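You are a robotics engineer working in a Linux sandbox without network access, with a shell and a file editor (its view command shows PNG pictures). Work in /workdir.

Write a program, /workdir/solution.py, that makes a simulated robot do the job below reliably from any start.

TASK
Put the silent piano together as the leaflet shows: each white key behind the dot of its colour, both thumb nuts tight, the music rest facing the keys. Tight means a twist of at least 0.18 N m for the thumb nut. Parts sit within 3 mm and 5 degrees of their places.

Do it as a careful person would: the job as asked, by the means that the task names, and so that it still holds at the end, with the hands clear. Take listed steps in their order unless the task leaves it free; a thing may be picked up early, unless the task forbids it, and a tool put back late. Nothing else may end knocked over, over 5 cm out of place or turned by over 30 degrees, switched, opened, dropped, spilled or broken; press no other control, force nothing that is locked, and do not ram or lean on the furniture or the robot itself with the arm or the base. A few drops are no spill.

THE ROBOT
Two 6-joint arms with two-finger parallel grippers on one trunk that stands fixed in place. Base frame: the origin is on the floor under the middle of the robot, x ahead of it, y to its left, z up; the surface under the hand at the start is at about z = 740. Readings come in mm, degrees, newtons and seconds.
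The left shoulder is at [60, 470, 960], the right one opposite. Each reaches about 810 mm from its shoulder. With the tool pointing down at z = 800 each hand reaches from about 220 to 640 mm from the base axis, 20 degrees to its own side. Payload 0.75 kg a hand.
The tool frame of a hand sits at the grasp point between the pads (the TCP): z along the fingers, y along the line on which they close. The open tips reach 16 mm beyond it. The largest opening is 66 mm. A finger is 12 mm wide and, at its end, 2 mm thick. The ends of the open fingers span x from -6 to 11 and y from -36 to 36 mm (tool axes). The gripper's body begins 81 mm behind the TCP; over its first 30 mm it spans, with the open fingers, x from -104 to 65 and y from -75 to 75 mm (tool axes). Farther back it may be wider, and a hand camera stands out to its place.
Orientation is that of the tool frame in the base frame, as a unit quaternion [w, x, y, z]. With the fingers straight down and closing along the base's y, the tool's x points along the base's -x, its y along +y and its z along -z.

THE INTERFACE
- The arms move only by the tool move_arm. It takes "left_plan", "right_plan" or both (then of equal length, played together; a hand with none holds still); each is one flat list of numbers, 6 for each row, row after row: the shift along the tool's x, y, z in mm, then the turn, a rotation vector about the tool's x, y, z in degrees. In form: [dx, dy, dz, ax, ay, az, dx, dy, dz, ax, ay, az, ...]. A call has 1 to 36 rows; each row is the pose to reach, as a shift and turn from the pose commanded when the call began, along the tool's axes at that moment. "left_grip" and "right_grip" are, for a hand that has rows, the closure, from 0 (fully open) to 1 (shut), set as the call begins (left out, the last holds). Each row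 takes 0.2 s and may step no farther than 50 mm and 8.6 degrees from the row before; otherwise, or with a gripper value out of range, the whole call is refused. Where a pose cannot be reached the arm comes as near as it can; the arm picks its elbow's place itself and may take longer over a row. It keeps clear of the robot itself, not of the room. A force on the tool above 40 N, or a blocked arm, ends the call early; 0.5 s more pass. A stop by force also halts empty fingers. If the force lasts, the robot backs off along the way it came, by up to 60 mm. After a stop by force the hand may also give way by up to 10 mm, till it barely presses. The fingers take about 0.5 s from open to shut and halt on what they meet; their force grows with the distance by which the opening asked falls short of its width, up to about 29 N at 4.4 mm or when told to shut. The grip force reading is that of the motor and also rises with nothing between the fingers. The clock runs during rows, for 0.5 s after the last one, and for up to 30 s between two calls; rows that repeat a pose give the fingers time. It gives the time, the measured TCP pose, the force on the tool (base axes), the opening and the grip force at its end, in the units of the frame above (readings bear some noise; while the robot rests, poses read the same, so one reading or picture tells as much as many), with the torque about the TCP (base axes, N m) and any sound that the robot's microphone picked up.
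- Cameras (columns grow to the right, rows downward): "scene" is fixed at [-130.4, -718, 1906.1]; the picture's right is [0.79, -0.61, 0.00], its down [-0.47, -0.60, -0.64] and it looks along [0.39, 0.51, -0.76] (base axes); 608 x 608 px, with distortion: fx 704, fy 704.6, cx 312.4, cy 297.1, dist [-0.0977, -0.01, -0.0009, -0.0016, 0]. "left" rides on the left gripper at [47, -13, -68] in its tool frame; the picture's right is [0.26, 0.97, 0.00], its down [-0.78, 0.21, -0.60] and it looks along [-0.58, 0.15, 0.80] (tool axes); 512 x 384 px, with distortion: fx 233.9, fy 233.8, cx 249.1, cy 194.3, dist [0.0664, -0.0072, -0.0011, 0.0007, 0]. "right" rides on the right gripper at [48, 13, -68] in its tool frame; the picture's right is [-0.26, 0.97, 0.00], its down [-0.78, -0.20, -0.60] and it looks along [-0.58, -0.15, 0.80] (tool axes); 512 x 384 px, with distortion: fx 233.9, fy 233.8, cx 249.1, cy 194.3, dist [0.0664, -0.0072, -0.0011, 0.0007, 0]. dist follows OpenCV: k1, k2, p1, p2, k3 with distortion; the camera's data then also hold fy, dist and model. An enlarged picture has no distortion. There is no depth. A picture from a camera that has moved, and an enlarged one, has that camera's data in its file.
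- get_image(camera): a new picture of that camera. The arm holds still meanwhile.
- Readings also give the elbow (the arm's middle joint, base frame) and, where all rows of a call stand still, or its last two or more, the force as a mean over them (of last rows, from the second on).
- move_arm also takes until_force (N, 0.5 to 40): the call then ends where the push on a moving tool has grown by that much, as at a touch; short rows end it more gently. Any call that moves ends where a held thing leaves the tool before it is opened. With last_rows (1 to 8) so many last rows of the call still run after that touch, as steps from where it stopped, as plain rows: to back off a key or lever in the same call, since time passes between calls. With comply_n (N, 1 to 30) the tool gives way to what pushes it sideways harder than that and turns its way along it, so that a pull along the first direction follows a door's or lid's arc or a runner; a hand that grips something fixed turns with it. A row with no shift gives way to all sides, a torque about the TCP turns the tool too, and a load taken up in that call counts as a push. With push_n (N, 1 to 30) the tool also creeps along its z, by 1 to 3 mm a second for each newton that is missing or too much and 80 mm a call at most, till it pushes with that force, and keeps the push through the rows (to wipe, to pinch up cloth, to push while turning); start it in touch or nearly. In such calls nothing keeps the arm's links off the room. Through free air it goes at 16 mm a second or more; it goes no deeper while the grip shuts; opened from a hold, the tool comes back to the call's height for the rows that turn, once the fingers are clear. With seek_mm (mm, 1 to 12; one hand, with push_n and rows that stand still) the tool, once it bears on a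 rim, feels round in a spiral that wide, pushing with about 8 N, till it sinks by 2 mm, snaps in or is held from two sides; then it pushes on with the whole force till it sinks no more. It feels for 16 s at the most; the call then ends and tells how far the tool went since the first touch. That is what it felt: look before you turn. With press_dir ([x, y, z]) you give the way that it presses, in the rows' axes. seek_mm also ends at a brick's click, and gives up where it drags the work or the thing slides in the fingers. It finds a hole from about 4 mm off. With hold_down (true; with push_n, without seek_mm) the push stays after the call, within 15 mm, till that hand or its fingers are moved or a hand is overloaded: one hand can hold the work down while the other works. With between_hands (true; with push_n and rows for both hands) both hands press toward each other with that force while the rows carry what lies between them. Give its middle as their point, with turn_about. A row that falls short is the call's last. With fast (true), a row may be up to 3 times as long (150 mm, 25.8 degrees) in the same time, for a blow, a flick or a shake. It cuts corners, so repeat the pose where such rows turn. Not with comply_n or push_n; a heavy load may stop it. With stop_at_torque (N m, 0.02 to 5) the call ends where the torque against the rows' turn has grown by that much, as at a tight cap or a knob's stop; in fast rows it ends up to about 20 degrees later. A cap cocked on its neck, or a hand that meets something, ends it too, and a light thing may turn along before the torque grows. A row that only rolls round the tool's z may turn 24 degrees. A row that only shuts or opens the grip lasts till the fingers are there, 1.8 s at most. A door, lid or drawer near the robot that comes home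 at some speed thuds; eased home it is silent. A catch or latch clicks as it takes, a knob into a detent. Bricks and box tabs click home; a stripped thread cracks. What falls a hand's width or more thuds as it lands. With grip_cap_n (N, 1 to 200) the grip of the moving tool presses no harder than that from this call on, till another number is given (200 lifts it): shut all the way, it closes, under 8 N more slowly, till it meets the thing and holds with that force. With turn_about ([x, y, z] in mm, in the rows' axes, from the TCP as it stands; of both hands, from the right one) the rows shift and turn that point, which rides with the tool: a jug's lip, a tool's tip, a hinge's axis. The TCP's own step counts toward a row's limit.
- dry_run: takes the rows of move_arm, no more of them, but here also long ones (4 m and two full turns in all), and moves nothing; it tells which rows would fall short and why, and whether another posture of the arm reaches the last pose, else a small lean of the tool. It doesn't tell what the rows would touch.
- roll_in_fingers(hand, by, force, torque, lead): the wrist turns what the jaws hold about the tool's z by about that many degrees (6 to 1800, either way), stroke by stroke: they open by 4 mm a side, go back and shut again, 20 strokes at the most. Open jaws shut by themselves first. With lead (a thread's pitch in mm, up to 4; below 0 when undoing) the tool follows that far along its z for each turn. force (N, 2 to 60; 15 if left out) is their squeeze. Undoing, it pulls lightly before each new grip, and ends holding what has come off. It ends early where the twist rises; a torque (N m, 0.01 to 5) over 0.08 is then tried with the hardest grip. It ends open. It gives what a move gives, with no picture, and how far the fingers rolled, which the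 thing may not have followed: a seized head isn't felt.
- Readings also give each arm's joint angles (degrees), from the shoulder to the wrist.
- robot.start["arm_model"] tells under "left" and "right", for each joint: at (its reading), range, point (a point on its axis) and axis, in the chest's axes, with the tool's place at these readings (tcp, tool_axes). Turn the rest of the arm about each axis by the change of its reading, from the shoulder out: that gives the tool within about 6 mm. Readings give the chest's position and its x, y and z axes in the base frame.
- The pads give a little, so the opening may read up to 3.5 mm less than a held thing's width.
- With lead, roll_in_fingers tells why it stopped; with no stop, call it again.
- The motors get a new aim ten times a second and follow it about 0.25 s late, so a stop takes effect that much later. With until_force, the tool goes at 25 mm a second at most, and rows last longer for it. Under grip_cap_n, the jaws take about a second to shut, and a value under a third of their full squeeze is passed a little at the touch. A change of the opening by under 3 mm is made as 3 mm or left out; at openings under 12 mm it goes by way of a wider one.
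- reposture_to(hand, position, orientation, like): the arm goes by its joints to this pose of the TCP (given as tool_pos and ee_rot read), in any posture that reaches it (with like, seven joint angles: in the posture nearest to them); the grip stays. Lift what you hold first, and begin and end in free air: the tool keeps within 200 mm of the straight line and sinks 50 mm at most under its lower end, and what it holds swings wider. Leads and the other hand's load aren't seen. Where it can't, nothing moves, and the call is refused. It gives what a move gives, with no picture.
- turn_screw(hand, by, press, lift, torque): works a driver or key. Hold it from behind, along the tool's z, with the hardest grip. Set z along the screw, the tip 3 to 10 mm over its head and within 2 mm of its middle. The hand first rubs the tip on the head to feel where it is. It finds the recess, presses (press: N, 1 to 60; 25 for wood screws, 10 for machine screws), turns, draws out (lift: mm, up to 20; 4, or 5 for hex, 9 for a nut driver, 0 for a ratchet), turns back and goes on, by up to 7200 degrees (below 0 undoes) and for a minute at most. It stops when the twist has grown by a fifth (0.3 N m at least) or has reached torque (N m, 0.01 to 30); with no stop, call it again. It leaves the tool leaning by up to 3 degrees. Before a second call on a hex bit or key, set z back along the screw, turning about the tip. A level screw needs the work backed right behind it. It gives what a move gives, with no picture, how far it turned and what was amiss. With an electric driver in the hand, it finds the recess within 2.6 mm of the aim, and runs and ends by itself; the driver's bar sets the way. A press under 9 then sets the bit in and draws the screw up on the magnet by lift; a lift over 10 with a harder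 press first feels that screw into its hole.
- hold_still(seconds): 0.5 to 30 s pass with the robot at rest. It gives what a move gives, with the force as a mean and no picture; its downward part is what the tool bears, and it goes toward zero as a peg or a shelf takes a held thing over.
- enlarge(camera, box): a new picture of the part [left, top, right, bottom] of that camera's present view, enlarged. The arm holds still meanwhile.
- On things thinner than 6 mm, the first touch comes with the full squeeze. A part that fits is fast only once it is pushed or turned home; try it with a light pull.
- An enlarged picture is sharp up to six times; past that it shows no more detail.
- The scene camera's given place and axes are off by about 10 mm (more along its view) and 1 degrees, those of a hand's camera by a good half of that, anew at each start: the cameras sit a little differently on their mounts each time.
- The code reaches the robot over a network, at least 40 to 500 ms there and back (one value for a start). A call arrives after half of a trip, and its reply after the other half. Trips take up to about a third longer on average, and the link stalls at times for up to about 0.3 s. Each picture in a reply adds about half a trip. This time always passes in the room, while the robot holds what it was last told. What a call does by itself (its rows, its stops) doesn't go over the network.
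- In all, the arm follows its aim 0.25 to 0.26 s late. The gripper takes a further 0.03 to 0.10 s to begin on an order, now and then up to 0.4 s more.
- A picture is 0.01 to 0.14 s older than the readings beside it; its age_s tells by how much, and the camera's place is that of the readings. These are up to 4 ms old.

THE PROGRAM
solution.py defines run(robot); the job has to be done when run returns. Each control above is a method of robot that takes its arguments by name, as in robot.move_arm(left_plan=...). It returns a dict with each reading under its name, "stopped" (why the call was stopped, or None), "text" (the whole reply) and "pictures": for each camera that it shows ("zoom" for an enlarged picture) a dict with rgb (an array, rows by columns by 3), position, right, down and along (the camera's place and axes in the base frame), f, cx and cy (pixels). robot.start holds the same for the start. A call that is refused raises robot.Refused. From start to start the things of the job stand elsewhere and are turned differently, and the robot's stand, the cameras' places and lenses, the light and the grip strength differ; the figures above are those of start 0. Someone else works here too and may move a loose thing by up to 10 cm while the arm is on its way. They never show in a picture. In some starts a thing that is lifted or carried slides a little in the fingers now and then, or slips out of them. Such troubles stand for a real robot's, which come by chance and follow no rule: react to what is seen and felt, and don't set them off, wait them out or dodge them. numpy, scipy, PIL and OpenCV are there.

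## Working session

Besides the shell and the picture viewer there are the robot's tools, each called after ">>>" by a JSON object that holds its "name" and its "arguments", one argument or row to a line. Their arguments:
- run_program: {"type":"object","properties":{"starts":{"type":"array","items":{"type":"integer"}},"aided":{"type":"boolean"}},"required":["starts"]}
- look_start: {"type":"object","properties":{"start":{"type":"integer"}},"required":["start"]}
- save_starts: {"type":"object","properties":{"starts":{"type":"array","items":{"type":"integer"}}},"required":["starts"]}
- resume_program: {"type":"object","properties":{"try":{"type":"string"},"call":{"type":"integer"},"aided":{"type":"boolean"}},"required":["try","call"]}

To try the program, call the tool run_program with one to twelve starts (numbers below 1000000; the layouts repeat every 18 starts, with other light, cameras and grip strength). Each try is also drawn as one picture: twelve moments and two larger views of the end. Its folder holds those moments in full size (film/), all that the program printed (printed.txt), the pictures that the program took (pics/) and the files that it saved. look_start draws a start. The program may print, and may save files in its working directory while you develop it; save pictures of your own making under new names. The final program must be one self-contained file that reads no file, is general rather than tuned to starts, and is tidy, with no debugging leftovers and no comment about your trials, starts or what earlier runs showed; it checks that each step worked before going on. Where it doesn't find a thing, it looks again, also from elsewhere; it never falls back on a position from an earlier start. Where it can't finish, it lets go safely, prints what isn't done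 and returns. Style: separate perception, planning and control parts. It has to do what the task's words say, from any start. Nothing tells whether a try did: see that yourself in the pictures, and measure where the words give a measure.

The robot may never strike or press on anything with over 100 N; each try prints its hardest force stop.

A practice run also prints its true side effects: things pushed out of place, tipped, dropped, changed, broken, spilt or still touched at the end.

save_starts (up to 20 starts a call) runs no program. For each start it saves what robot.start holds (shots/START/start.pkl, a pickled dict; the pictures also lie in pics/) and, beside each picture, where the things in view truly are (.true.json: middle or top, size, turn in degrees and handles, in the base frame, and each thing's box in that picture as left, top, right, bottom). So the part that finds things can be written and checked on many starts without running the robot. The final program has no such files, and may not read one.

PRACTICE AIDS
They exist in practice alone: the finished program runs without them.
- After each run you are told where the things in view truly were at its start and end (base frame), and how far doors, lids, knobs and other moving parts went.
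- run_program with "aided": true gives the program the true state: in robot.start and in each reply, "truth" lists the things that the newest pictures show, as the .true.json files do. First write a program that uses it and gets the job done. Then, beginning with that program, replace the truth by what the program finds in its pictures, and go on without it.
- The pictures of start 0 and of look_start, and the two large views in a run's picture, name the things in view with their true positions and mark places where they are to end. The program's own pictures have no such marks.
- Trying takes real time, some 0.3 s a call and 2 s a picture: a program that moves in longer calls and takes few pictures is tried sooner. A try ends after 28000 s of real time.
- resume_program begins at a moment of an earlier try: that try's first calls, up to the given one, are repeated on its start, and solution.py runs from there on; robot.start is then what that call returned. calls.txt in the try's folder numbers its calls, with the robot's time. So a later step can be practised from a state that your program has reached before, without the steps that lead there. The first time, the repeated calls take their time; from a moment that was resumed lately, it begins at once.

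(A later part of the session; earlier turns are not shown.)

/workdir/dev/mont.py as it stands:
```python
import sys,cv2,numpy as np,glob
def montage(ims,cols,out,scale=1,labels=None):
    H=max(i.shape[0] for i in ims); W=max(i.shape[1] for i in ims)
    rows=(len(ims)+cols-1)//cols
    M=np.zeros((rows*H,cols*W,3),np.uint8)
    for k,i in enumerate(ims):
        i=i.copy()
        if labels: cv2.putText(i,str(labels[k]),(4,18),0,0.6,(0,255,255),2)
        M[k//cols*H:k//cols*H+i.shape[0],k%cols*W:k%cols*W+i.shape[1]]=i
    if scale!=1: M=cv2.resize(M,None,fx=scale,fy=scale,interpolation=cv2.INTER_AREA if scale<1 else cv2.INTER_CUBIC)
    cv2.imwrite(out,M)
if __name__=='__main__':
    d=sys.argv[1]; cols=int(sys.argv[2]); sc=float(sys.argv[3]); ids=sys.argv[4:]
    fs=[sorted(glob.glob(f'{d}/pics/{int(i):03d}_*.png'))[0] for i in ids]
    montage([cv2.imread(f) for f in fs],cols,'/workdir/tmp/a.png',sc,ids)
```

```bash
cd /workdir; cat src/g_arm.py src/h_job.py
```

```text
# ======================================================================
# Control: the arms
# ======================================================================

class Arm:
    """One arm, steered joint by joint so that its sag and friction are made up for."""

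    WIDEST = 66.0
    WHOLE_PICTURE = (0, 0, 512, 384)
    LEAST_STEP = np.array([0.05, 0.06, 0.08, 0.15, 0.15, 0.15])
    RUN_UP = np.array([0.6, 0.0, 0.0, 0.8, 0.0, 1.0])

    def __init__(self, robot, hand):
        self.robot, self.hand = robot, hand
        start = robot.start
        shoulder = np.array(start["chest position"]) + start["arm_model"][hand]["point"][1]
        self.side = np.sign(shoulder[1])
        self.signs = np.array([-self.side, 1, 1, -self.side, 1, -self.side])
        self.nominal = Chain(shoulder)
        self.read(start)
        lens = start["pictures"][hand]
        camera = pose(lens["position"], orthonormal(np.array([lens["right"], lens["down"], lens["along"]]).T))
        self.chain = Chain(shoulder, inverse(self.nominal.tool(self.q)) @ camera)
        self.aim, self.wanted, self.since, self.direction = None, self.q, self.q, np.zeros(6)
        self.learned, self.table_colours = np.zeros((2, 6)), []

    def read(self, reply):
        """Take the joint angles from a reply, sharpened by the finer reading of the tool's pose."""
        w, x, y, z = reply[f"{self.hand}_ee_rot"]
        tool = pose(reply[f"{self.hand}_tool_pos"], Rotation.from_quat([x, y, z, w]).as_matrix())
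        q = self.signs * np.delete(reply[f"{self.hand}_joint angles"], 2)
        weights = 1 / np.array([0.12, 0.12, 0.12, 0.06, 0.06, 0.06])
        slopes = np.vstack([self.nominal.jacobian(q, tool) * weights[:, None], np.eye(6) / 0.035])
        misses = np.r_[to_vector(inverse(self.nominal.tool(q)) @ tool) * weights, np.zeros(6)]
        self.q = q + np.linalg.lstsq(slopes, misses, rcond=None)[0]
        self.opening = float(reply[f"{self.hand}_grip_width"])

    def tool(self):
        return self.chain.tool(self.q)

    def picture(self, box=WHOLE_PICTURE):
        data = self.robot.enlarge(camera=self.hand, box=[float(edge) for edge in box])["pictures"]["zoom"]
        colour = table_colour(data["rgb"])
        if colour is not None and len(self.table_colours) < 8:
            self.table_colours.append(colour)
        gain = COLOURS[TABLE] / np.median(self.table_colours or [COLOURS[TABLE]], axis=0)
        picture = Picture(data, self.hand, self.q, self.opening, gain)
        picture.place(self.chain, 4)
        return picture

    def anchor(self):
        """Command the pose that the arm stands in, so that later rows count from a known pose."""
        aim = self.nominal.tool(self.q - self.lag(self.q, np.zeros(6)))
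        x, y, z, w = Rotation.from_matrix(aim[:3, :3]).as_quat()
        self.read(self.robot.reposture_to(hand=self.hand, position=aim[:3, 3].tolist(), orientation=[w, x, y, z],
                                          like=np.insert(self.signs * self.q, 2, 0).tolist()))
        self.aim, self.wanted, self.since, self.direction = aim, self.q, self.q, np.zeros(6)

    def lag(self, q, direction):
        """How far each joint stands beyond its command after moving that way (0: at rest)."""
        torque = self.nominal.gravity(q)
        sag = 0.2 * np.array([0, 1, 0, 0, 0, 0]) + torque * (0, 0.125, 0.17, 1.3, 1.3, 0)
        friction = np.array([0.12, 0.15, 0.5, 0.15, 0.22, 0.25]) + np.abs(torque) * (0, 0.085, 0, 0, 0, 0)
        return sag - direction * friction + ((1 + direction) * self.learned[0] + (1 - direction) * self.learned[1]) / 2

    def play(self, aims, **options):
        """Send commanded poses as rows, in as many calls as they need."""
        rows, most_turn = [], 25.0 if options.get("fast") else 8.3
        for aim in aims:
            last = rows[-1] if rows else self.aim
            distance, angle = gap(last, aim)
            count = int(max(distance / 48, angle / most_turn)) + 1
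            rows += [between(last, aim, k / count) for k in range(1, count + 1)]
        while rows:
            count = 1
            while count < min(len(rows), 36) and gap(self.aim, rows[count])[1] < 178 - most_turn:
                count += 1
            plan = [float(value) for row in rows[:count] for value in to_vector(inverse(self.aim) @ row)]
            reply = self.robot.move_arm(**{f"{self.hand}_plan": plan}, **options)
            self.read(reply)
            self.aim, rows = rows[count - 1], rows[count:]
            if reply["stopped"]:
                self.aim = None
                raise Stopped(f"the {self.hand} arm was {reply['stopped']}")

    def in_reach(self, postures):
        if np.isnan(postures).any():
            raise Trouble(f"the {self.hand} arm can't reach that far")
        return postures

    def aims(self, postures):
        """What to command so that the joints pass through these postures."""
        aims = []
        for q in postures:
            moved = np.abs(q - self.since) > self.LEAST_STEP
            self.direction = np.where(moved, np.sign(q - self.since), self.direction)
            self.since, self.wanted = np.where(moved, q, self.since), q
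            aims.append(self.nominal.tool(q - self.lag(q, self.direction)))
        return aims

    def paced(self, way, pace):
        """Postures along a way at up to `pace` mm a row, closer together toward its end."""
        tools = [self.nominal.tool(q) for q in self.in_reach(way)]
        lengths = [max(distance, 4.5 * angle * pace / 30, 1e-6) for distance, angle in map(gap, tools, tools[1:])]
        marks = np.r_[0, np.cumsum(lengths)]
        stations, stride = [marks[-1]], min(pace, 2.0)
        while stations[0] > 1.3 * stride:
            stations.insert(0, stations[0] - stride)
            stride = min(pace, 2.2 * stride)
        return np.stack([np.interp(stations, marks, angles) for angles in way.T], axis=1)

    def follow(self, way, pace=30.0, **options):
        if self.aim is None:
            self.anchor()
        self.play(self.aims(self.paced(np.vstack([self.wanted, way]), pace)), **options)

    def goal(self):
        """The pose that the tool was last sent to."""
        return self.chain.tool(self.q if self.aim is None else self.wanted)

    def slide(self, T, pace=12.0, **options):
        """Move the tool straight to a pose."""
        self.follow(straight(self.chain, self.goal(), T), pace, **options)

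    def rise(self, height, pace=12.0, **options):
        self.slide(raised(self.goal(), height), pace, **options)

    def sweep(self, tools, **options):
        """Move the tool through poses, one a row."""
        if self.aim is None:
            self.anchor()
        self.play(self.aims(self.in_reach(self.chain.joints(np.stack(tools)))), **options)

    def ease(self, T, height=12.0):
        """Come down to a pose with every joint sliding one way, which makes its friction repeatable."""
        if self.aim is None:
            self.anchor()
        top, goal, below = (self.chain.joints(raised(T, z)) for z in (height, 0, -height))
        onward = np.where(below >= goal, 1, -1)
        start = top - onward * np.maximum(self.RUN_UP - onward * (goal - top), 0) * (self.RUN_UP > 0)
        postures = np.vstack([self.paced(np.stack([self.wanted, start]), 12.0), self.paced(np.stack([start, goal]), 3.5)])
        self.play(self.aims(postures))
        miss = np.clip(self.q - goal, -0.6, 0.6)
        self.learned = np.clip(self.learned + 0.3 * miss * np.array([self.direction > 0, self.direction < 0]), -0.9, 0.9)

    def closure(self, opening):
        return {f"{self.hand}_grip": float(np.clip(1 - opening / self.WIDEST, 0, 1))}

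    def grip(self, opening, **options):
        if self.aim is None:
            self.anchor()
        self.play([self.aim], **self.closure(opening), **options)


# ======================================================================
# Control: moving about and looking over the table
# ======================================================================

class Rig:
    """Both arms and the scene they work in."""

    CELLS = grid(np.arange(220.0, 821, 30), np.arange(-720.0, 721, 30), [TABLE_Z])

    def __init__(self, robot):
        self.arms = {hand: Arm(robot, hand) for hand in HANDS}
        self.scene = Scene({hand: arm.chain for hand, arm in self.arms.items()})
        self.views = {hand: Views(arm.chain, arm.side) for hand, arm in self.arms.items()}
        self.lenses, self.survey_pictures = {}, []

    def travel(self, arm, goal, opening=None):
        """Go to a posture by a free way, with the other arm out of the way."""
        for other in self.arms.values():
            if other is not arm:
                self.park(other)
        self.go(arm, goal, opening)

    def go(self, arm, goal, opening=None):
        load = self.scene.held()
        load = load if load and load.holder == arm.hand else None
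        way = route(arm.chain, Relief(self.scene), arm.q, goal, max(arm.opening, opening or 0), load)
        if way is None:
            raise Trouble(f"no free way for the {arm.hand} arm")
        arm.follow(way, 22.0 if load else 36.0, **(arm.closure(opening) if opening else {}))

    def park(self, arm):
        place = np.array([300.0, arm.side * 470.0, 960.0])
        if np.linalg.norm(arm.tool()[:3, 3] - place) > 60:
            goal = arm.chain.joints(pointing(place, 180))
            self.go(arm, np.r_[goal[:5], np.clip(arm.q[5], -150, 150)])

    def look_from(self, arm, posture):
        self.travel(arm, posture, Arm.WIDEST)
        picture = self.lenses[arm.hand] = arm.picture()
        if self.scene.table is None:
            self.scene.study(picture)
            self.survey_pictures.append(picture.table_only())
        else:
            self.scene.review(picture)
        return picture

    def best_view(self, points, interest, used):
        """The arm and the unused posture that would show the most of interest."""
        worth = {hand: views.worth(self.lenses[hand], points, interest, self.arms[hand].q) * ~used[hand]
                 for hand, views in self.views.items()}
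        hand = max(HANDS, key=lambda hand: worth[hand].max())
        best = worth[hand].argmax()
        used[hand] |= self.views[hand].travel(self.views[hand].postures[best]) < 25
        return self.arms[hand], self.views[hand].postures[best]

    def no_views(self):
        return {hand: np.zeros(len(views.postures), bool) for hand, views in self.views.items()}

    def views_of(self, shape, T, count):
        """Pictures of a shape at T from one place after another."""
        points, used = apply(T, underside(shape)), self.no_views()
        for _ in range(count):
            arm, posture = self.best_view(points, np.ones(len(points)), used)
            self.travel(arm, posture, Arm.WIDEST)
            yield arm.picture()

    def survey(self):
        """Calibrate both arms on the bed, then look around until every part is found."""
        scene = self.scene
        for arm in self.arms.values():
            arm.grip(Arm.WIDEST)
            self.lenses[arm.hand] = arm.picture()
        interest = np.exp(-((self.CELLS[:, 0] - 450) / 220) ** 2 - (self.CELLS[:, 1] / 200) ** 2)
        for arm in self.arms.values():
            views = self.views[arm.hand]
            used = np.zeros(len(views.postures), bool)
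            for _ in range(12):
                sightings = sum(hand == arm.hand and landmark == scene.bed.landmark
                                for hand, _, landmark, *_ in scene.calibration.sightings)
                if scene.bed.pose is None:
                    sight = views.sight(self.lenses[arm.hand], self.CELLS, 520)
                    best = (sight @ interest).argmax()
                    interest[sight[best]] *= 0.5
                elif sightings < 2 or scene.calibration.doubt(arm.hand) > 0.6:
                    best = self.telling_view(arm, used, sightings)
                else:
                    break
                used[best] = True
                self.look_from(arm, views.postures[best])
        if scene.bed.pose is None:
            raise Trouble("the key bed is not to be seen")
        self.search(least=4)
        scene.table = TableMap(self.survey_pictures, scene)

    def telling_view(self, arm, used, sightings):
        """The view of the bed that would tell the most about an arm's errors."""
        scene, views, bed = self.scene, self.views[arm.hand], self.scene.bed
        shown = views.sight(self.lenses[arm.hand], apply(bed.pose, bed.template.points), 460).mean(1) * ~used
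        choices = np.nonzero(shown >= min(0.55, 0.9 * shown.max()) if sightings else shown == shown.max())[0]
        noise = 2 * scene.calibration.MODEL_ERROR
        gains = [np.linalg.slogdet(noise + scene.calibration.spread(arm.hand, q, bed.pose, bed.landmark))[1]
                 for q in views.postures[choices]]
        return choices[np.argmax(gains + 2 * shown[choices] - views.travel(arm.q)[choices] / 300)]

    def search(self, least=0, most=16):
        """Look at the table from new places, the likeliest first, until no part is missing."""
        scene, unseen, used = self.scene, np.ones(len(self.CELLS)), self.no_views()
        for count in range(most):
            if count >= least and not scene.missing():
                return
            points = scene.next_hint()
            if points is None:
                points, interest = self.CELLS, unseen * scene.likelihood(self.CELLS)
            else:
                interest = np.ones(len(points))
            unseen *= scene.still_open(self.look_from(*self.best_view(points, interest, used)), self.CELLS)
```

```bash
cd /workdir; cat src/i_job.py
```

```text
# ======================================================================
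# Control: turning a thumb nut
# ======================================================================

class Screwing:
    """Turns a nut down its stud, stroke by stroke. The hand swings about the stud, so it may lean to reach it."""

    TWIST = 0.28
    PITCH, THREAD_START = 1.0, 6.5
    CLEAR = NUT_SIZE + 10
    HOP = 7.0

    def __init__(self, scene, arm, nut, seat):
        self.scene, self.arm, self.nut, self.seat = scene, arm, nut, seat
        self.hold = turn("z", yaw_of(arm.tool() @ inverse(nut.grasp.hold))) @ nut.grasp.hold
        self.home = apply(scene.bed.pose @ seat.pose, (0, 0, 0))
        low, high = stroke_range(arm.chain, Relief(scene), pose(self.home), self.hold)
        self.stroke = np.clip((high - low) // 30 * 30, 30, 300)
        self.end = min(low + (high - low - self.stroke) / 2, max(low, -LEAST_STROKE))
        self.height, self.correction, self.pull = self.THREAD_START, np.zeros(3), np.zeros(3)

    def grip_point(self):
        return (self.arm.tool() @ inverse(self.hold))[:3, 3]

    def angle(self):
        return self.end - 30 + (yaw_of(self.arm.tool() @ inverse(self.hold)) - self.end + 30) % 360

    def tool_at(self, point, angle):
        return pose(point) @ turn("z", angle) @ self.hold

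    def swing(self, centre, by, move, fast, **options):
        """Swing the hand about the upright through `centre`; it shifts by `move` early on."""
        start = pose(-centre) @ self.arm.goal()
        fractions = np.linspace(0, 1, int(abs(by) / (24 if fast else 8)) + 2)[1:]
        self.arm.sweep([pose(centre + move * min(3 * f, 1)) @ turn("z", f * by) @ start for f in fractions], fast=fast, **options)

    def twist(self, centre, by, move, fast=False):
        """Turn the nut clockwise; tells whether the twist grew to the set amount."""
        try:
            self.swing(centre, by, move + UP * self.PITCH * by / 360, fast, stop_at_torque=self.TWIST)
        except Stopped as stop:
            return "torque" in str(stop)
        return False

    def check_on_stud(self):
        """Make sure, before letting go, that the held nut has the stud in its bore."""
        picture = self.arm.picture()
        self.scene.measure_hold(picture, self.nut)
        self.scene.follow_bed(picture)
        offset = self.seat.offsets(self.scene.bed.pose, self.nut.pose)[0]
        if np.hypot(*offset[:2]) > 1.5 or offset[2] > self.seat.depth + 0.3:
            raise Trouble("the thumb nut didn't go on its stud")

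    def start(self):
        """Set the held nut, which hovers over the stud, on the thread and give it a first stroke."""
        arm, nut = self.arm, self.nut
        height = self.seat.offsets(self.scene.bed.pose, arm.tool() @ nut.in_hand)[0, 2]
        arm.rise(self.THREAD_START - 2.5 - height, 2.0)
        self.check_on_stud()
        centre = (arm.goal() @ nut.in_hand)[:3, 3]
        self.twist(centre, self.end, np.zeros(3))
        try:
            self.check_on_stud()
        except Trouble:
            self.swing(centre, -self.angle(), np.zeros(3), fast=False)
            raise
        nut.holder, nut.stud = None, self.seat

    def sight(self):
        height = self.scene.height_on_stud(self.arm.picture(), self.nut, self.height)
        if height is None:
            raise Trouble("the thumb nut doesn't show on its stud")
        self.height = max((self.height + height) / 2, 0.0)

    def nut_point(self):
        return apply(self.scene.bed.pose @ self.seat.pose, self.height * UP)

    def hover(self):
        """The posture from which the work can be taken up again."""
        return self.arm.chain.joints(self.tool_at(self.nut_point() + HOVER * UP, self.end + self.stroke))

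    def regrip(self):
        """Swing back with open fingers and take the nut anew, learning how far the arm lands off."""
        arm, start = self.arm, self.end + self.stroke
        arm.grip(self.CLEAR)
        if start - self.angle() > 5:
            self.swing(self.grip_point(), start - self.angle(), self.HOP * UP, fast=self.nut.grasp.tilt == 0)
        for allowed in (2.0, 2.5, 3.5):
            point = self.nut_point()
            arm.ease(self.tool_at(point + self.correction, start), self.HOP)
            self.correction = np.clip(self.correction - 0.5 * (self.grip_point() - point), -4, 4)
            self.sight()
            if np.abs(self.grip_point() - self.nut_point()).max() < allowed:
                return arm.grip(0.0)
        raise Trouble("the fingers didn't get around the thumb nut")

    def tighten(self):
        """Go on until the nut is down and has stopped the hand, by its twist, three strokes running."""
        arm, bed, stops = self.arm, self.scene.bed, 0
        for _ in range(int(3600 / self.stroke) + 8):
            self.regrip()
            if abs(arm.opening - NUT_SIZE + 1) > 2.5:
                raise Trouble("the fingers didn't close on the thumb nut")
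            before, angle = self.grip_point(), self.angle()
            far_to_go = self.nut.grasp.tilt == 0 and self.height > 1.5 + self.PITCH * self.stroke / 360
            centre = (arm.goal() @ inverse(self.hold))[:3, 3]
            stops = stops + 1 if self.twist(centre, -self.stroke, self.pull, far_to_go) else 0
            dragged, lead = self.grip_point() - before, self.PITCH * (angle - self.angle()) / 360
            if not stops:
                homeward = np.clip((self.home - self.nut_point()) * (0.2, 0.2, 0), -1, 1)
                self.pull = np.clip(self.pull + 0.5 * (homeward - lead * UP - dragged), -4, 4)
                bed.pose = shift(*dragged[:2] / 2) @ bed.pose
            self.height = max(self.height - lead, 0.0)
            if stops >= 3 and self.height < 1.5:
                return
        raise Trouble("the thumb nut doesn't get tight")


# ======================================================================
# Control: handling the parts
# ======================================================================

class Job(Rig):
    """Fits the parts one after the other, checking each move by sight."""

    CAPTURE = {"white": 1.1, "black": 1.0, "rail": 1.2, "nut": 0.8, "rest": 1.1}
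    SEATED = 2.5

    def __init__(self, robot):
        super().__init__(robot)
        self.screwing = None

    def fetch(self, pick):
        """Take a part from the table and see how it lies in the fingers."""
        scene, part, grasp, arm = self.scene, pick.part, pick.grasp, self.arms[pick.hand]
        planned = part.pose
        part.failures[pick.hand, grasp] += 1
        self.travel(arm, arm.chain.joints(raised(planned @ grasp.hold, HOVER)), grasp.opening)
        scene.confirm(arm.picture(), part)
        if gap(planned, part.pose)[0] > 6:
            raise Trouble(f"the {part.name} has moved")
        tool = part.pose @ grasp.hold
        arm.ease(tool, 25.0)
        if gap(arm.tool(), tool)[0] > 2.2:
            arm.ease(pose(np.clip(0.6 * (tool - arm.tool())[:3, 3], -2, 2)) @ tool, 14.0)
        if gap(arm.tool(), tool)[0] > 4.0:
            raise Trouble(f"the fingers didn't get down beside the {part.name}")
        arm.grip(0.0)
        if not -4.5 < arm.opening - grasp.width < 2.5:
            arm.grip(grasp.opening)
            raise Trouble(f"the fingers didn't close on the {part.name}")
        lift = 16.0 if part.flat() else HOVER
        part.holder, part.grasp, part.last_pose, part.misses = arm.hand, grasp, part.pose, 0
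        part.in_hand = inverse(arm.tool()) @ part.pose
        part.in_hand[1, 3] -= (part.in_hand @ grasp.hold)[1, 3]
        part.failures[pick.hand, grasp] -= 1
        arm.rise(lift)
        scene.measure_hold(arm.picture(), part)

    def let_go(self, arm, part):
        part.pose, part.holder = arm.tool() @ part.in_hand, None
        arm.grip(part.grasp.release)
        arm.rise(HOVER)

    def set_down(self, part, spot):
        arm = self.arms[part.holder]
        part.failures[arm.hand, part.grasp] += part.misses
        part.relays += 1
        self.travel(arm, arm.chain.joints(raised(spot, 14.0) @ inverse(part.in_hand)))
        arm.slide(raised(spot, -1.0) @ inverse(part.in_hand), 4.0)
        self.let_go(arm, part)
        part.pose = level(part.pose)
        self.scene.confirm(arm.picture(), part)

    def sight_on_bed(self, arm, part):
        picture = arm.picture()
        self.scene.measure_hold(picture, part)
        self.scene.follow_bed(picture)

    def align(self, arm, part, seat):
        """Bring a part's holes just above their pins."""
        bed, tolerance, correction = self.scene.bed, self.CAPTURE[part.kind], np.zeros(3)

        def miss():
            offsets = seat.offsets(bed.pose, arm.tool() @ part.in_hand)
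            return max(np.linalg.norm(offsets[:, :2], axis=1).max(), np.abs(offsets[:, 2] - seat.depth - 4).max() / 3)

        for attempt in range(3):
            for again in range(4):
                tool = raised(seat.nearest(bed.pose, arm.tool() @ part.in_hand), seat.depth + 4) @ inverse(part.in_hand)
                arm.ease(pose(correction) @ tool, 20.0 if part.kind == "black" else 12.0)
                if miss() < tolerance * (1 + 0.1 * again):
                    break
                correction += 0.25 * np.clip((tool - arm.tool())[:3, 3], -2, 2)
            self.sight_on_bed(arm, part)
            if miss() < tolerance * (1.3 + 0.3 * attempt):
                return
        raise Trouble(f"the {part.name} doesn't come over its pins")

    def insert(self, part, delivery):
        """Lower the held part over its pins and leave it there."""
        scene, seat, arm = self.scene, delivery.seat, self.arms[part.holder]
        part.misses += 1
        self.travel(arm, arm.chain.joints(raised(delivery.pose, seat.depth + 18) @ inverse(part.in_hand)))
        self.sight_on_bed(arm, part)
        self.align(arm, part, seat)
        if part.kind == "nut":
            self.screwing = Screwing(scene, arm, part, seat)
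            self.screwing.start()
            return self.finish_nut()
        arm.rise(delivery.lift - seat.depth - 4, 3.5)
        scene.measure_hold(arm.picture(), part)
        offsets = seat.offsets(scene.bed.pose, part.pose)
        if offsets[:, 2].max() > seat.depth - 4 or np.abs(offsets[:, :2]).max() > 5.0:
            raise Trouble(f"the {part.name} didn't go over its pins")
        self.let_go(arm, part)
        self.settle(arm, part, seat)

    def height_in_seat(self, arm, part, seat):
        """How high a part stands on its pins, seen from where the hand is or else from farther off."""
        height = self.scene.above_seat(arm.picture(), part, seat)
        for picture in self.views_of(part.shape, part.pose, 2) if height is None else ():
            height = self.scene.above_seat(picture, part, seat)
            if height is not None:
                break
        if height is None or height > seat.depth - 3:
            raise Trouble(f"the {part.name} isn't on its pins")
        return height

    def settle(self, arm, part, seat):
        """See that a part has sunk to its seat, and press it home with shut fingers if it hasn't."""
        for presses in range(3):
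            height = self.height_in_seat(arm, part, seat)
            if height < self.SEATED + presses:
                return self.scene.join(part, seat)
            tips = apply(part.grasp.hold @ PAD, (0, 0, 0))
            to_top = 1e3 * (1 - cast([(part.shape, np.eye(4))], tips + 1e3 * UP, -1e3 * UP[None])[0][0])
            tool = raised(seat.nearest(self.scene.bed.pose, part.pose) @ part.grasp.hold, to_top)
            self.travel(arm, arm.chain.joints(raised(tool, height + 18)))
            arm.grip(0.0)
            arm.ease(tool, height + 8)
            arm.rise(25.0, **arm.closure(part.grasp.opening))
        raise Trouble(f"the {part.name} doesn't sink to its seat")

    def finish_nut(self):
        arm, nut = self.screwing.arm, self.screwing.nut
        self.screwing.tighten()
        arm.grip(Screwing.CLEAR)
        arm.rise(HOVER)
        self.scene.join(nut, nut.stud)

    def resume_nut(self):
        """Go back to a nut that was left on its stud, if it is still there."""
        scene, screwing, nut = self.scene, self.screwing, self.screwing.nut
        self.travel(screwing.arm, screwing.hover(), Screwing.CLEAR)
        if scene.height_on_stud(screwing.arm.picture(), nut, screwing.height) is None:
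            nut.stud = None
            nut.lose()
            raise Trouble("the thumb nut has come off its stud")
        self.finish_nut()

    def step(self, parts):
        """One move toward seating one of the parts."""
        scene = self.scene
        if scene.held() is None:
            if scene.bed.pose is None or all(part.pose is None for part in parts):
                self.search()
            if scene.bed.pose is None or all(part.pose is None for part in parts):
                raise Trouble(f"the {(scene.bed if scene.bed.pose is None else parts[0]).name} is not to be seen")
            if any(part.stud for part in parts):
                return self.resume_nut()
            pick = Planner(scene).next_pick([part for part in parts if part.pose is not None])
            self.fetch(pick)
            if pick.spot is not None:
                return self.set_down(pick.part, pick.spot)
        part = scene.held()
        delivery = Delivery(level(part.last_pose), None, 0.0) if scene.bed.pose is None else Planner(scene).delivery(part)
        if delivery.seat is None:
            self.set_down(part, delivery.pose)
        else:
            self.insert(part, delivery)

    def recover(self):
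        """Get clear of the work after a setback, and look for what it has made go missing."""
        scene, part = self.scene, self.scene.held()
        if part is not None:
            arm = self.arms[part.holder]
            arm.grip(0.0)
            if abs(arm.opening - part.grasp.width + 1) > 3.5:
                part.pose = arm.tool() @ part.in_hand
                part.lose()
        elif self.screwing and self.screwing.nut.stud:
            self.screwing.arm.grip(Screwing.CLEAR)
        for arm in self.arms.values():
            if arm.tool()[2, 3] < TABLE_Z + 170:
                arm.rise(30.0)
        if scene.held() is None:
            self.search(most=6)

    def unseated(self, kind):
        return [part for part in self.scene.parts if part.kind == kind and part.seat is None]

    def fit_all(self, kind):
        """Seat all parts of a kind, retrying after setbacks."""
        setbacks = 0
        for _ in range(12 + 6 * len(self.unseated(kind))):
            try:
                self.step(self.unseated(kind))
                setbacks = 0
            except Trouble:
                setbacks += 1
                if setbacks > 8:
                    raise
                with suppress(Trouble):
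                    self.recover()
            if not self.unseated(kind):
                return
        raise Trouble(f"the {self.unseated(kind)[0].name} doesn't get to its place")

    def withdraw(self):
        """Put down whatever is still held and take the hands clear."""
        with suppress(Trouble):
            self.recover()
        part = self.scene.held()
        if part is not None:
            with suppress(Trouble):
                self.set_down(part, level(part.last_pose))
        for arm in sorted(self.arms.values(), key=lambda arm: abs(arm.tool()[1, 3])):
            with suppress(Trouble):
                self.park(arm)


def run(robot):
    job = Job(robot)
    try:
        job.survey()
        for kind in STEPS:
            job.fit_all(kind)
    except (Trouble, robot.Refused) as trouble:
        left = Counter(part.name for kind in STEPS for part in job.unseated(kind))
        print(f"Stopped: {trouble}. Not fitted: {', '.join(f'{count} x {name}' for name, count in left.items())}.")
    else:
        print("The piano is put together.")
    job.withdraw()
```

```bash
cd /workdir; cat dev/trace.py dev/e9.py dev/lib.py; cat tmp/v4.py
```

```text
# ---------------------------------------------------------------- development only
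import pickle, time, traceback, os
np.set_printoptions(precision=2, suppress=True, linewidth=200)
LOG = {'calls': [], 'pics': 0}; LAST = {}
NOTES = open('notes.txt', 'w')
def note(*a): print('[%d %.0f]' % (len(LOG['calls']), LOG.get('clock', 0)), *a, file=NOTES, flush=True)
class Spy:
    def __init__(s, r): s.r = r; s.start = r.start; s.Refused = r.Refused
    def __getattr__(s, n):
        def f(**kw):
            rep = getattr(s.r, n)(**kw)
            LOG['calls'].append((n, kw, {k: v for k, v in rep.items() if k != 'pictures'})); LOG['clock'] = rep.get('clock', LOG.get('clock', 0))
            if n == 'enlarge': LAST.update(rep['pictures']['zoom'], hand=kw['camera'], call=len(LOG['calls']), truth=rep.get('truth')); LOG['pics'] += 1
            elif n != 'get_image':
                lines = [t for t in rep['text'].split('\n') if not t.startswith(('left_', 'right_', 'chest', 'clock')) and 'joints allow' not in t and t.strip()]
                if rep.get('stopped') or 'reach' in rep['text'] or n not in ('move_arm', 'reposture_to') or 'sound' in rep['text'] or 'heard' in rep['text']: note(n, rep.get('stopped'), lines)
            return rep
        return f
_picture = Arm.picture
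def picture(self, *a, **k):
    p = _picture(self, *a, **k); p.number = LOG['pics'] - 1
    LAST.update(q=p.q, opening=p.opening, gain=COLOURS[TABLE] / np.median(self.table_colours or [COLOURS[TABLE]], axis=0), parts=snapshot(JOB[0]))
    pickle.dump(LAST, open('p_%d.pkl' % p.number, 'wb')); return p
Arm.picture = picture
JOB = []
def snapshot(job):
    sc = job.scene
    return [(p.name, p.pose, p.holder, p.in_hand, None if p.seat is None else sc.seats.index(p.seat), None if p.grasp is None else p.grasps.index(p.grasp)) for p in sc.parts]
def state(job):
    return dict(chains={h: (a.chain.shoulder, a.chain.mount, a.chain.errors.copy()) for h, a in job.arms.items()},
                parts=snapshot(job), learned={h: a.learned.copy() for h, a in job.arms.items()},
                colours={h: list(a.table_colours) for h, a in job.arms.items()}, table=None if job.scene.table is None else (job.scene.table.inland, job.scene.table.heights))
def traced(cls, name, before=None, after=None):
    f = getattr(cls, name)
    def g(self, *a, **k):
        b = before(self, *a, **k) if before else None
        try: r = f(self, *a, **k)
        except Trouble as e:
            if not getattr(e, 'noted', 0): e.noted = 1; note('TROUBLE in', name, e)
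            raise
        if after: after(self, b, r, *a, **k)
        return r
    setattr(cls, name, g)
def gdesc(part, g):
    tip = (g.hold @ PAD)[:3, 3]; return '%.0f,%.0f/%d yaw%.0f' % (tip[0], tip[1], g.tilt, yaw_of(g.hold))
traced(Job, 'fetch', lambda s, pk: note('FETCH', pk.part.name, pk.hand, gdesc(pk.part, pk.grasp), 'cost %.1f' % pk.cost, 'at', pk.part.pose[:2, 3], '' if pk.spot is None else 'relay to %s' % pk.spot[:2, 3]))
traced(Job, 'insert', lambda s, p, d: note('INSERT', p.name, d.seat.pose[:3, 3], 'lift %.1f' % d.lift, 'q', s.arms[p.holder].chain.joints(d.pose @ inverse(p.in_hand)).round()))
traced(Job, 'set_down', lambda s, p, T: note('SET DOWN', p.name, T[:2, 3]))
traced(Job, 'step')
traced(Rig, 'look_from', None, lambda s, b, r, arm, q: note('look', arm.hand, 'pic', r.number, 'doubt %.2f' % s.scene.calibration.doubt(arm.hand), 'missing', [p.name[:5] for p in s.scene.missing()] if len(s.scene.missing()) < 6 else len(s.scene.missing())))
traced(Arm, 'ease', None, lambda s, b, r, T, *a: note('  ease', to_vector(pose(-T[:3, 3]) @ s.tool() @ pose(rotation=T[:3, :3].T)), 'dq', s.q - s.chain.joints(T), s.direction.astype(int)))
traced(Arm, 'grip', None, lambda s, b, r, o, **k: note('  grip', o, '->', s.opening))
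FITS = []
traced(Scene, 'refit', None, lambda s, b, r, *a: FITS.append('-' if r is None else 'n%d s%.2f d%.2f' % (r.count, r.share, r.doubt())))
def fits(): t = ' '.join(FITS); FITS.clear(); return t
traced(Scene, 'confirm', lambda s, pic, p: p.pose, lambda s, b, r, pic, p: note('  confirm', p.name, 'pic', pic.number, to_vector(inverse(b) @ p.pose), fits()))
traced(Scene, 'measure_hold', lambda s, pic, p: p.in_hand, lambda s, b, r, pic, p: note('  hold pic', pic.number, to_vector(inverse(b) @ p.in_hand), fits()))
traced(Scene, 'above_seat', None, lambda s, b, r, pic, p, seat: note('  above_seat pic', pic.number, r, seat.offsets(s.bed.pose, p.pose).ravel(), fits()))
def _off(s, b, r, arm, p):
    seat = min(s.scene.open_seats(p), key=lambda seat: np.abs(seat.offsets(s.scene.bed.pose, p.pose)[:, :2]).max()); note('  offsets', seat.offsets(s.scene.bed.pose, p.pose).ravel())
traced(Job, 'sight_on_bed', None, _off)
def run(robot):
    t0, c0 = time.time(), time.process_time(); spy = Spy(robot); job = Job(spy); job.robot = spy; JOB.append(job)
    try: main(job)
    except Exception: print(traceback.format_exc()[-700:]); note(traceback.format_exc())
    finally:
        LOG['state'] = state(job); LOG['start'] = dict(robot.start); pickle.dump(LOG, open('log.pkl', 'wb'))
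        print('real %.0f cpu %.0f pics %d' % (time.time() - t0, time.process_time() - c0, LOG['pics']), 'mem', __import__('resource').getrusage(0).ru_maxrss // 1024)
def restore(job, S):
    sc = job.scene
    for h, a in job.arms.items():
        a.chain.shoulder, a.chain.mount, a.chain.errors = S['chains'][h][0], S['chains'][h][1], S['chains'][h][2].copy(); a.table_colours = list(S['colours'][h]); a.learned = S['learned'][h].copy()
    for p, (n, T, holder, in_hand, seat, grasp) in zip(sc.parts, S['parts']):
        p.pose, p.last_pose, p.holder, p.in_hand, p.grasp = T, T, holder, in_hand, None if grasp is None else p.grasps[grasp]
        if seat is not None: sc.join(p, sc.seats[seat])
    t = sc.table = TableMap.__new__(TableMap); t.inland, t.heights = S['table']
def surveyed(job):
    key = '/workdir/cache/%s.pkl' % '_'.join('%.1f' % v for v in job.robot.start['pictures']['scene']['position'])
    if os.path.exists(key):
        restore(job, pickle.load(open(key, 'rb')))
        for a in job.arms.values(): a.grip(66.0); job.lenses[a.hand] = a.picture()
    else:
        job.survey(); LOG['surveyed'] = (key, state(job))
def zoom(arm,P,size):
    C=arm.chain.camera(arm.q); X=apply(inverse(C),P); u=X[:2]/X[2]*234+[249,194]; w=np.clip(size/X[2]*234/2,45,250)
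    u=np.clip(u,[w,w*.75],[512-w,384-w*.75]); return arm.picture([u[0]-w,u[1]-w*.75,u[0]+w,u[1]+w*.75])
traced(Scene, 'follow_bed', lambda s, pic: s.bed.pose, lambda s, b, r, pic: note('  bed pic', pic.number, to_vector(inverse(b) @ s.bed.pose), fits()))
traced(Scene, 'height_on_stud', None, lambda s, b, r, pic, nut, h: note('  on_stud pic', pic.number, r, 'thought %.1f' % h, nut.stud.offsets(s.bed.pose, nut.pose).ravel(), fits()))
traced(Screwing, 'start', lambda s: note('SCREW start stroke', s.stroke, 'end', s.end, 'tilt', s.nut.grasp.tilt))
traced(Screwing, 'check_on_stud', None, lambda s, b, r: note('  on stud', s.seat.offsets(s.scene.bed.pose, s.nut.pose).ravel()))
traced(Screwing, 'twist', lambda s, *a, **k: (s.grip_point(), s.angle()), lambda s, b, r, c, by, move, *a, **k: note('  twist', by, 'stop', r, 'turned %.0f' % (s.angle() - b[1]), 'from', b[0] - s.nut_point(), 'dragged', s.grip_point() - b[0], 'pull', move, 'h %.1f' % s.height))
traced(Screwing, 'regrip'); traced(Screwing, 'tighten')
traced(Job, 'recover', lambda s: note('RECOVER'))
traced(Scene, 'join', lambda s, p, seat: note('SEATED', p.name))
def main(job):
    job.survey(); LOG['surveyed'] = state(job); note('SURVEYED', [(p.name[:3], None if p.pose is None else p.pose[:2, 3].round().tolist()) for p in job.scene.parts]); out = ['survey %.0f' % LOG['clock']]
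    for kind in STEPS:
        try: job.fit_all(kind); out.append('%s %.0f' % (kind, LOG['clock']))
        except (Trouble, job.robot.Refused) as e:
            out.append('%s FAILED (%d left) %s %.0f' % (kind, len(job.unseated(kind)), e, LOG['clock'])); note(out[-1])
            if kind in ('rail',) or job.scene.held(): break
    print('; '.join(out)); job.withdraw()
import os; os.environ["OMP_NUM_THREADS"]=os.environ["OPENBLAS_NUM_THREADS"]="1"
import sys,json,glob,pickle,time; sys.path.insert(0,'/workdir/dev')
for f in sorted(glob.glob('/workdir/src/*.py')): exec(compile(open(f).read(),f,'exec'))
from mont import montage
np.set_printoptions(precision=2,suppress=True,linewidth=200)
def camT(p): return pose(p['position'],orthonormal(np.array([p['right'],p['down'],p['along']]).T))
def read(r,h):
    q=r[h+'_ee_rot']; return pose(r[h+'_tool_pos'],Rotation.from_quat([q[1],q[2],q[3],q[0]]).as_matrix())
def overlay(pic,bodies,sc=1,reach=1.5):
    im=cv2.resize(np.clip(pic.rgb,0,255).astype(np.uint8)[...,::-1],None,fx=sc,fy=sc,interpolation=cv2.INTER_CUBIC)
    for k,(shape,T) in enumerate(bodies):
        e=Edges(pic,shape,T,bodies[:k]+bodies[k+1:])
        if not len(e.ids): continue
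        e.search(T,reach*max(1,pic.f/400)); uv=pic.pixels_of(apply(T,e.points)); m=np.full(len(uv),9.); m[e.found]=np.abs(e.misses(T)[0])/e.slack[e.found]
        for q,mm,f in zip(uv,m,e.found): cv2.circle(im,tuple(np.round((q+.5)*sc-.5).astype(int).tolist()),1,(0,255,0) if mm<.7 else (0,255,255) if f else (0,0,255),-1)
    return im
class Pics:
    def __init__(s,run):
        os.makedirs(run+'/p',exist_ok=True)
        for f in glob.glob(run+'/p_*.pkl'): os.rename(f,f.replace('/p_','/p/'))
        s.run=run; s.n=len(glob.glob(run+'/p/*.pkl'))
    def __len__(s): return s.n
    def __getitem__(s,n): return pickle.load(open('%s/p/%d.pkl'%(s.run,n),'rb'))
def load(run):
    L=pickle.load(open(run+'/log.pkl','rb')); ch={}
    if not isinstance(L['pics'],list): L['pics']=Pics(run)
    for h,(s,m,e) in L['state']['chains'].items(): ch[h]=Chain(s,m); ch[h].errors=e.copy()
    def pic(n,margin=4):
        d=L['pics'][n]; p=Picture(d,d['hand'],d['q'],d['opening'],d['gain']); p.place(ch[d['hand']],margin); p.number=n; return p
    return L,ch,pic
def tri(obs):
    A=np.zeros((3,3)); b=np.zeros(3); R=[]
    for p,uv in obs:
        d=unit(p.rays(np.array(uv,float))); M=np.eye(3)-np.outer(d,d); A+=M; b+=M@p.pose[:3,3]; R.append((M,p.pose[:3,3]))
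    X=np.linalg.solve(A,b); return X,max(np.linalg.norm(M@(X-o)) for M,o in R)
def ortho(p,T,z,xr,yr,res=0.2):
    xs,ys=np.arange(*xr,res),np.arange(*yr,res)[::-1]; P=np.stack([*np.meshgrid(xs,ys),np.full((len(ys),len(xs)),z)],-1)
    uv=p.pixels_of(apply(T,P)).astype(np.float32); return cv2.remap(np.clip(p.rgb,0,255).astype(np.uint8)[...,::-1],uv[...,0],uv[...,1],cv2.INTER_CUBIC)
def wire(p,bodies,sc=1,im=None):
    im=cv2.resize(np.clip(p.rgb,0,255).astype(np.uint8)[...,::-1],None,fx=sc,fy=sc,interpolation=cv2.INTER_CUBIC) if im is None else im
    for shape,T in bodies:
        for q in p.pixels_of(apply(T,shape.points)):
            if np.abs(q).max()<3000: cv2.circle(im,tuple(np.round((q+.5)*sc-.5).astype(int).tolist()),0,(0,255,0),-1)
    return im
_SC=[]; _BED={}
def scene_at(L,ch,n,fresh=False):
    if not _SC or fresh: _SC[:]=[Scene(ch)]
    sc=_SC[0]; sc.chains=ch; rows=L['pics'][n]['parts'] if n is not None else L['state']['parts']
    for p,(nm,T,holder,in_hand,seat,grasp) in zip(sc.parts,rows):
        p.pose,p.last_pose,p.holder,p.in_hand,p.grasp=T,T,holder,in_hand,None if grasp is None or grasp>=len(p.grasps) else p.grasps[grasp]
        p.seat=None if seat is None else sc.seats[seat]
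    key=tuple(r[4] for r in rows)
    if key not in _BED: sc.join(sc.bed,None); _BED[key]=(sc.bed.shape,sc.bed.template)
    sc.bed.shape,sc.bed.template=_BED[key]
    if L['state']['table'] is not None: t=sc.table=TableMap.__new__(TableMap); t.inland,t.heights=L['state']['table']
    return sc
exec(open('/workdir/dev/lib.py').read())
ims=[]; Z=1.0
for a in sys.argv[1:]:
    run,n=a.split(':'); n=int(n); L,ch,pic=load('runs/'+run); sc=scene_at(L,ch,n); p=pic(n); P=sc.held()
    if P: sc.measure_hold(p,P)
    im=overlay(p,sc.bodies(),Z); cs,_=cv2.findContours(cv2.resize(p.blind.astype(np.uint8),None,fx=Z,fy=Z),cv2.RETR_LIST,cv2.CHAIN_APPROX_SIMPLE); cv2.drawContours(im,cs,-1,(255,0,255),1); cv2.putText(im,a,(5,18),0,0.55,(0,255,255),1); ims.append(im)
while len(ims)%3: ims.append(ims[0]*0)
cv2.imwrite('tmp/v.png',np.vstack([np.hstack(ims[i:i+3]) for i in range(0,len(ims),3)])); print('ok')
```

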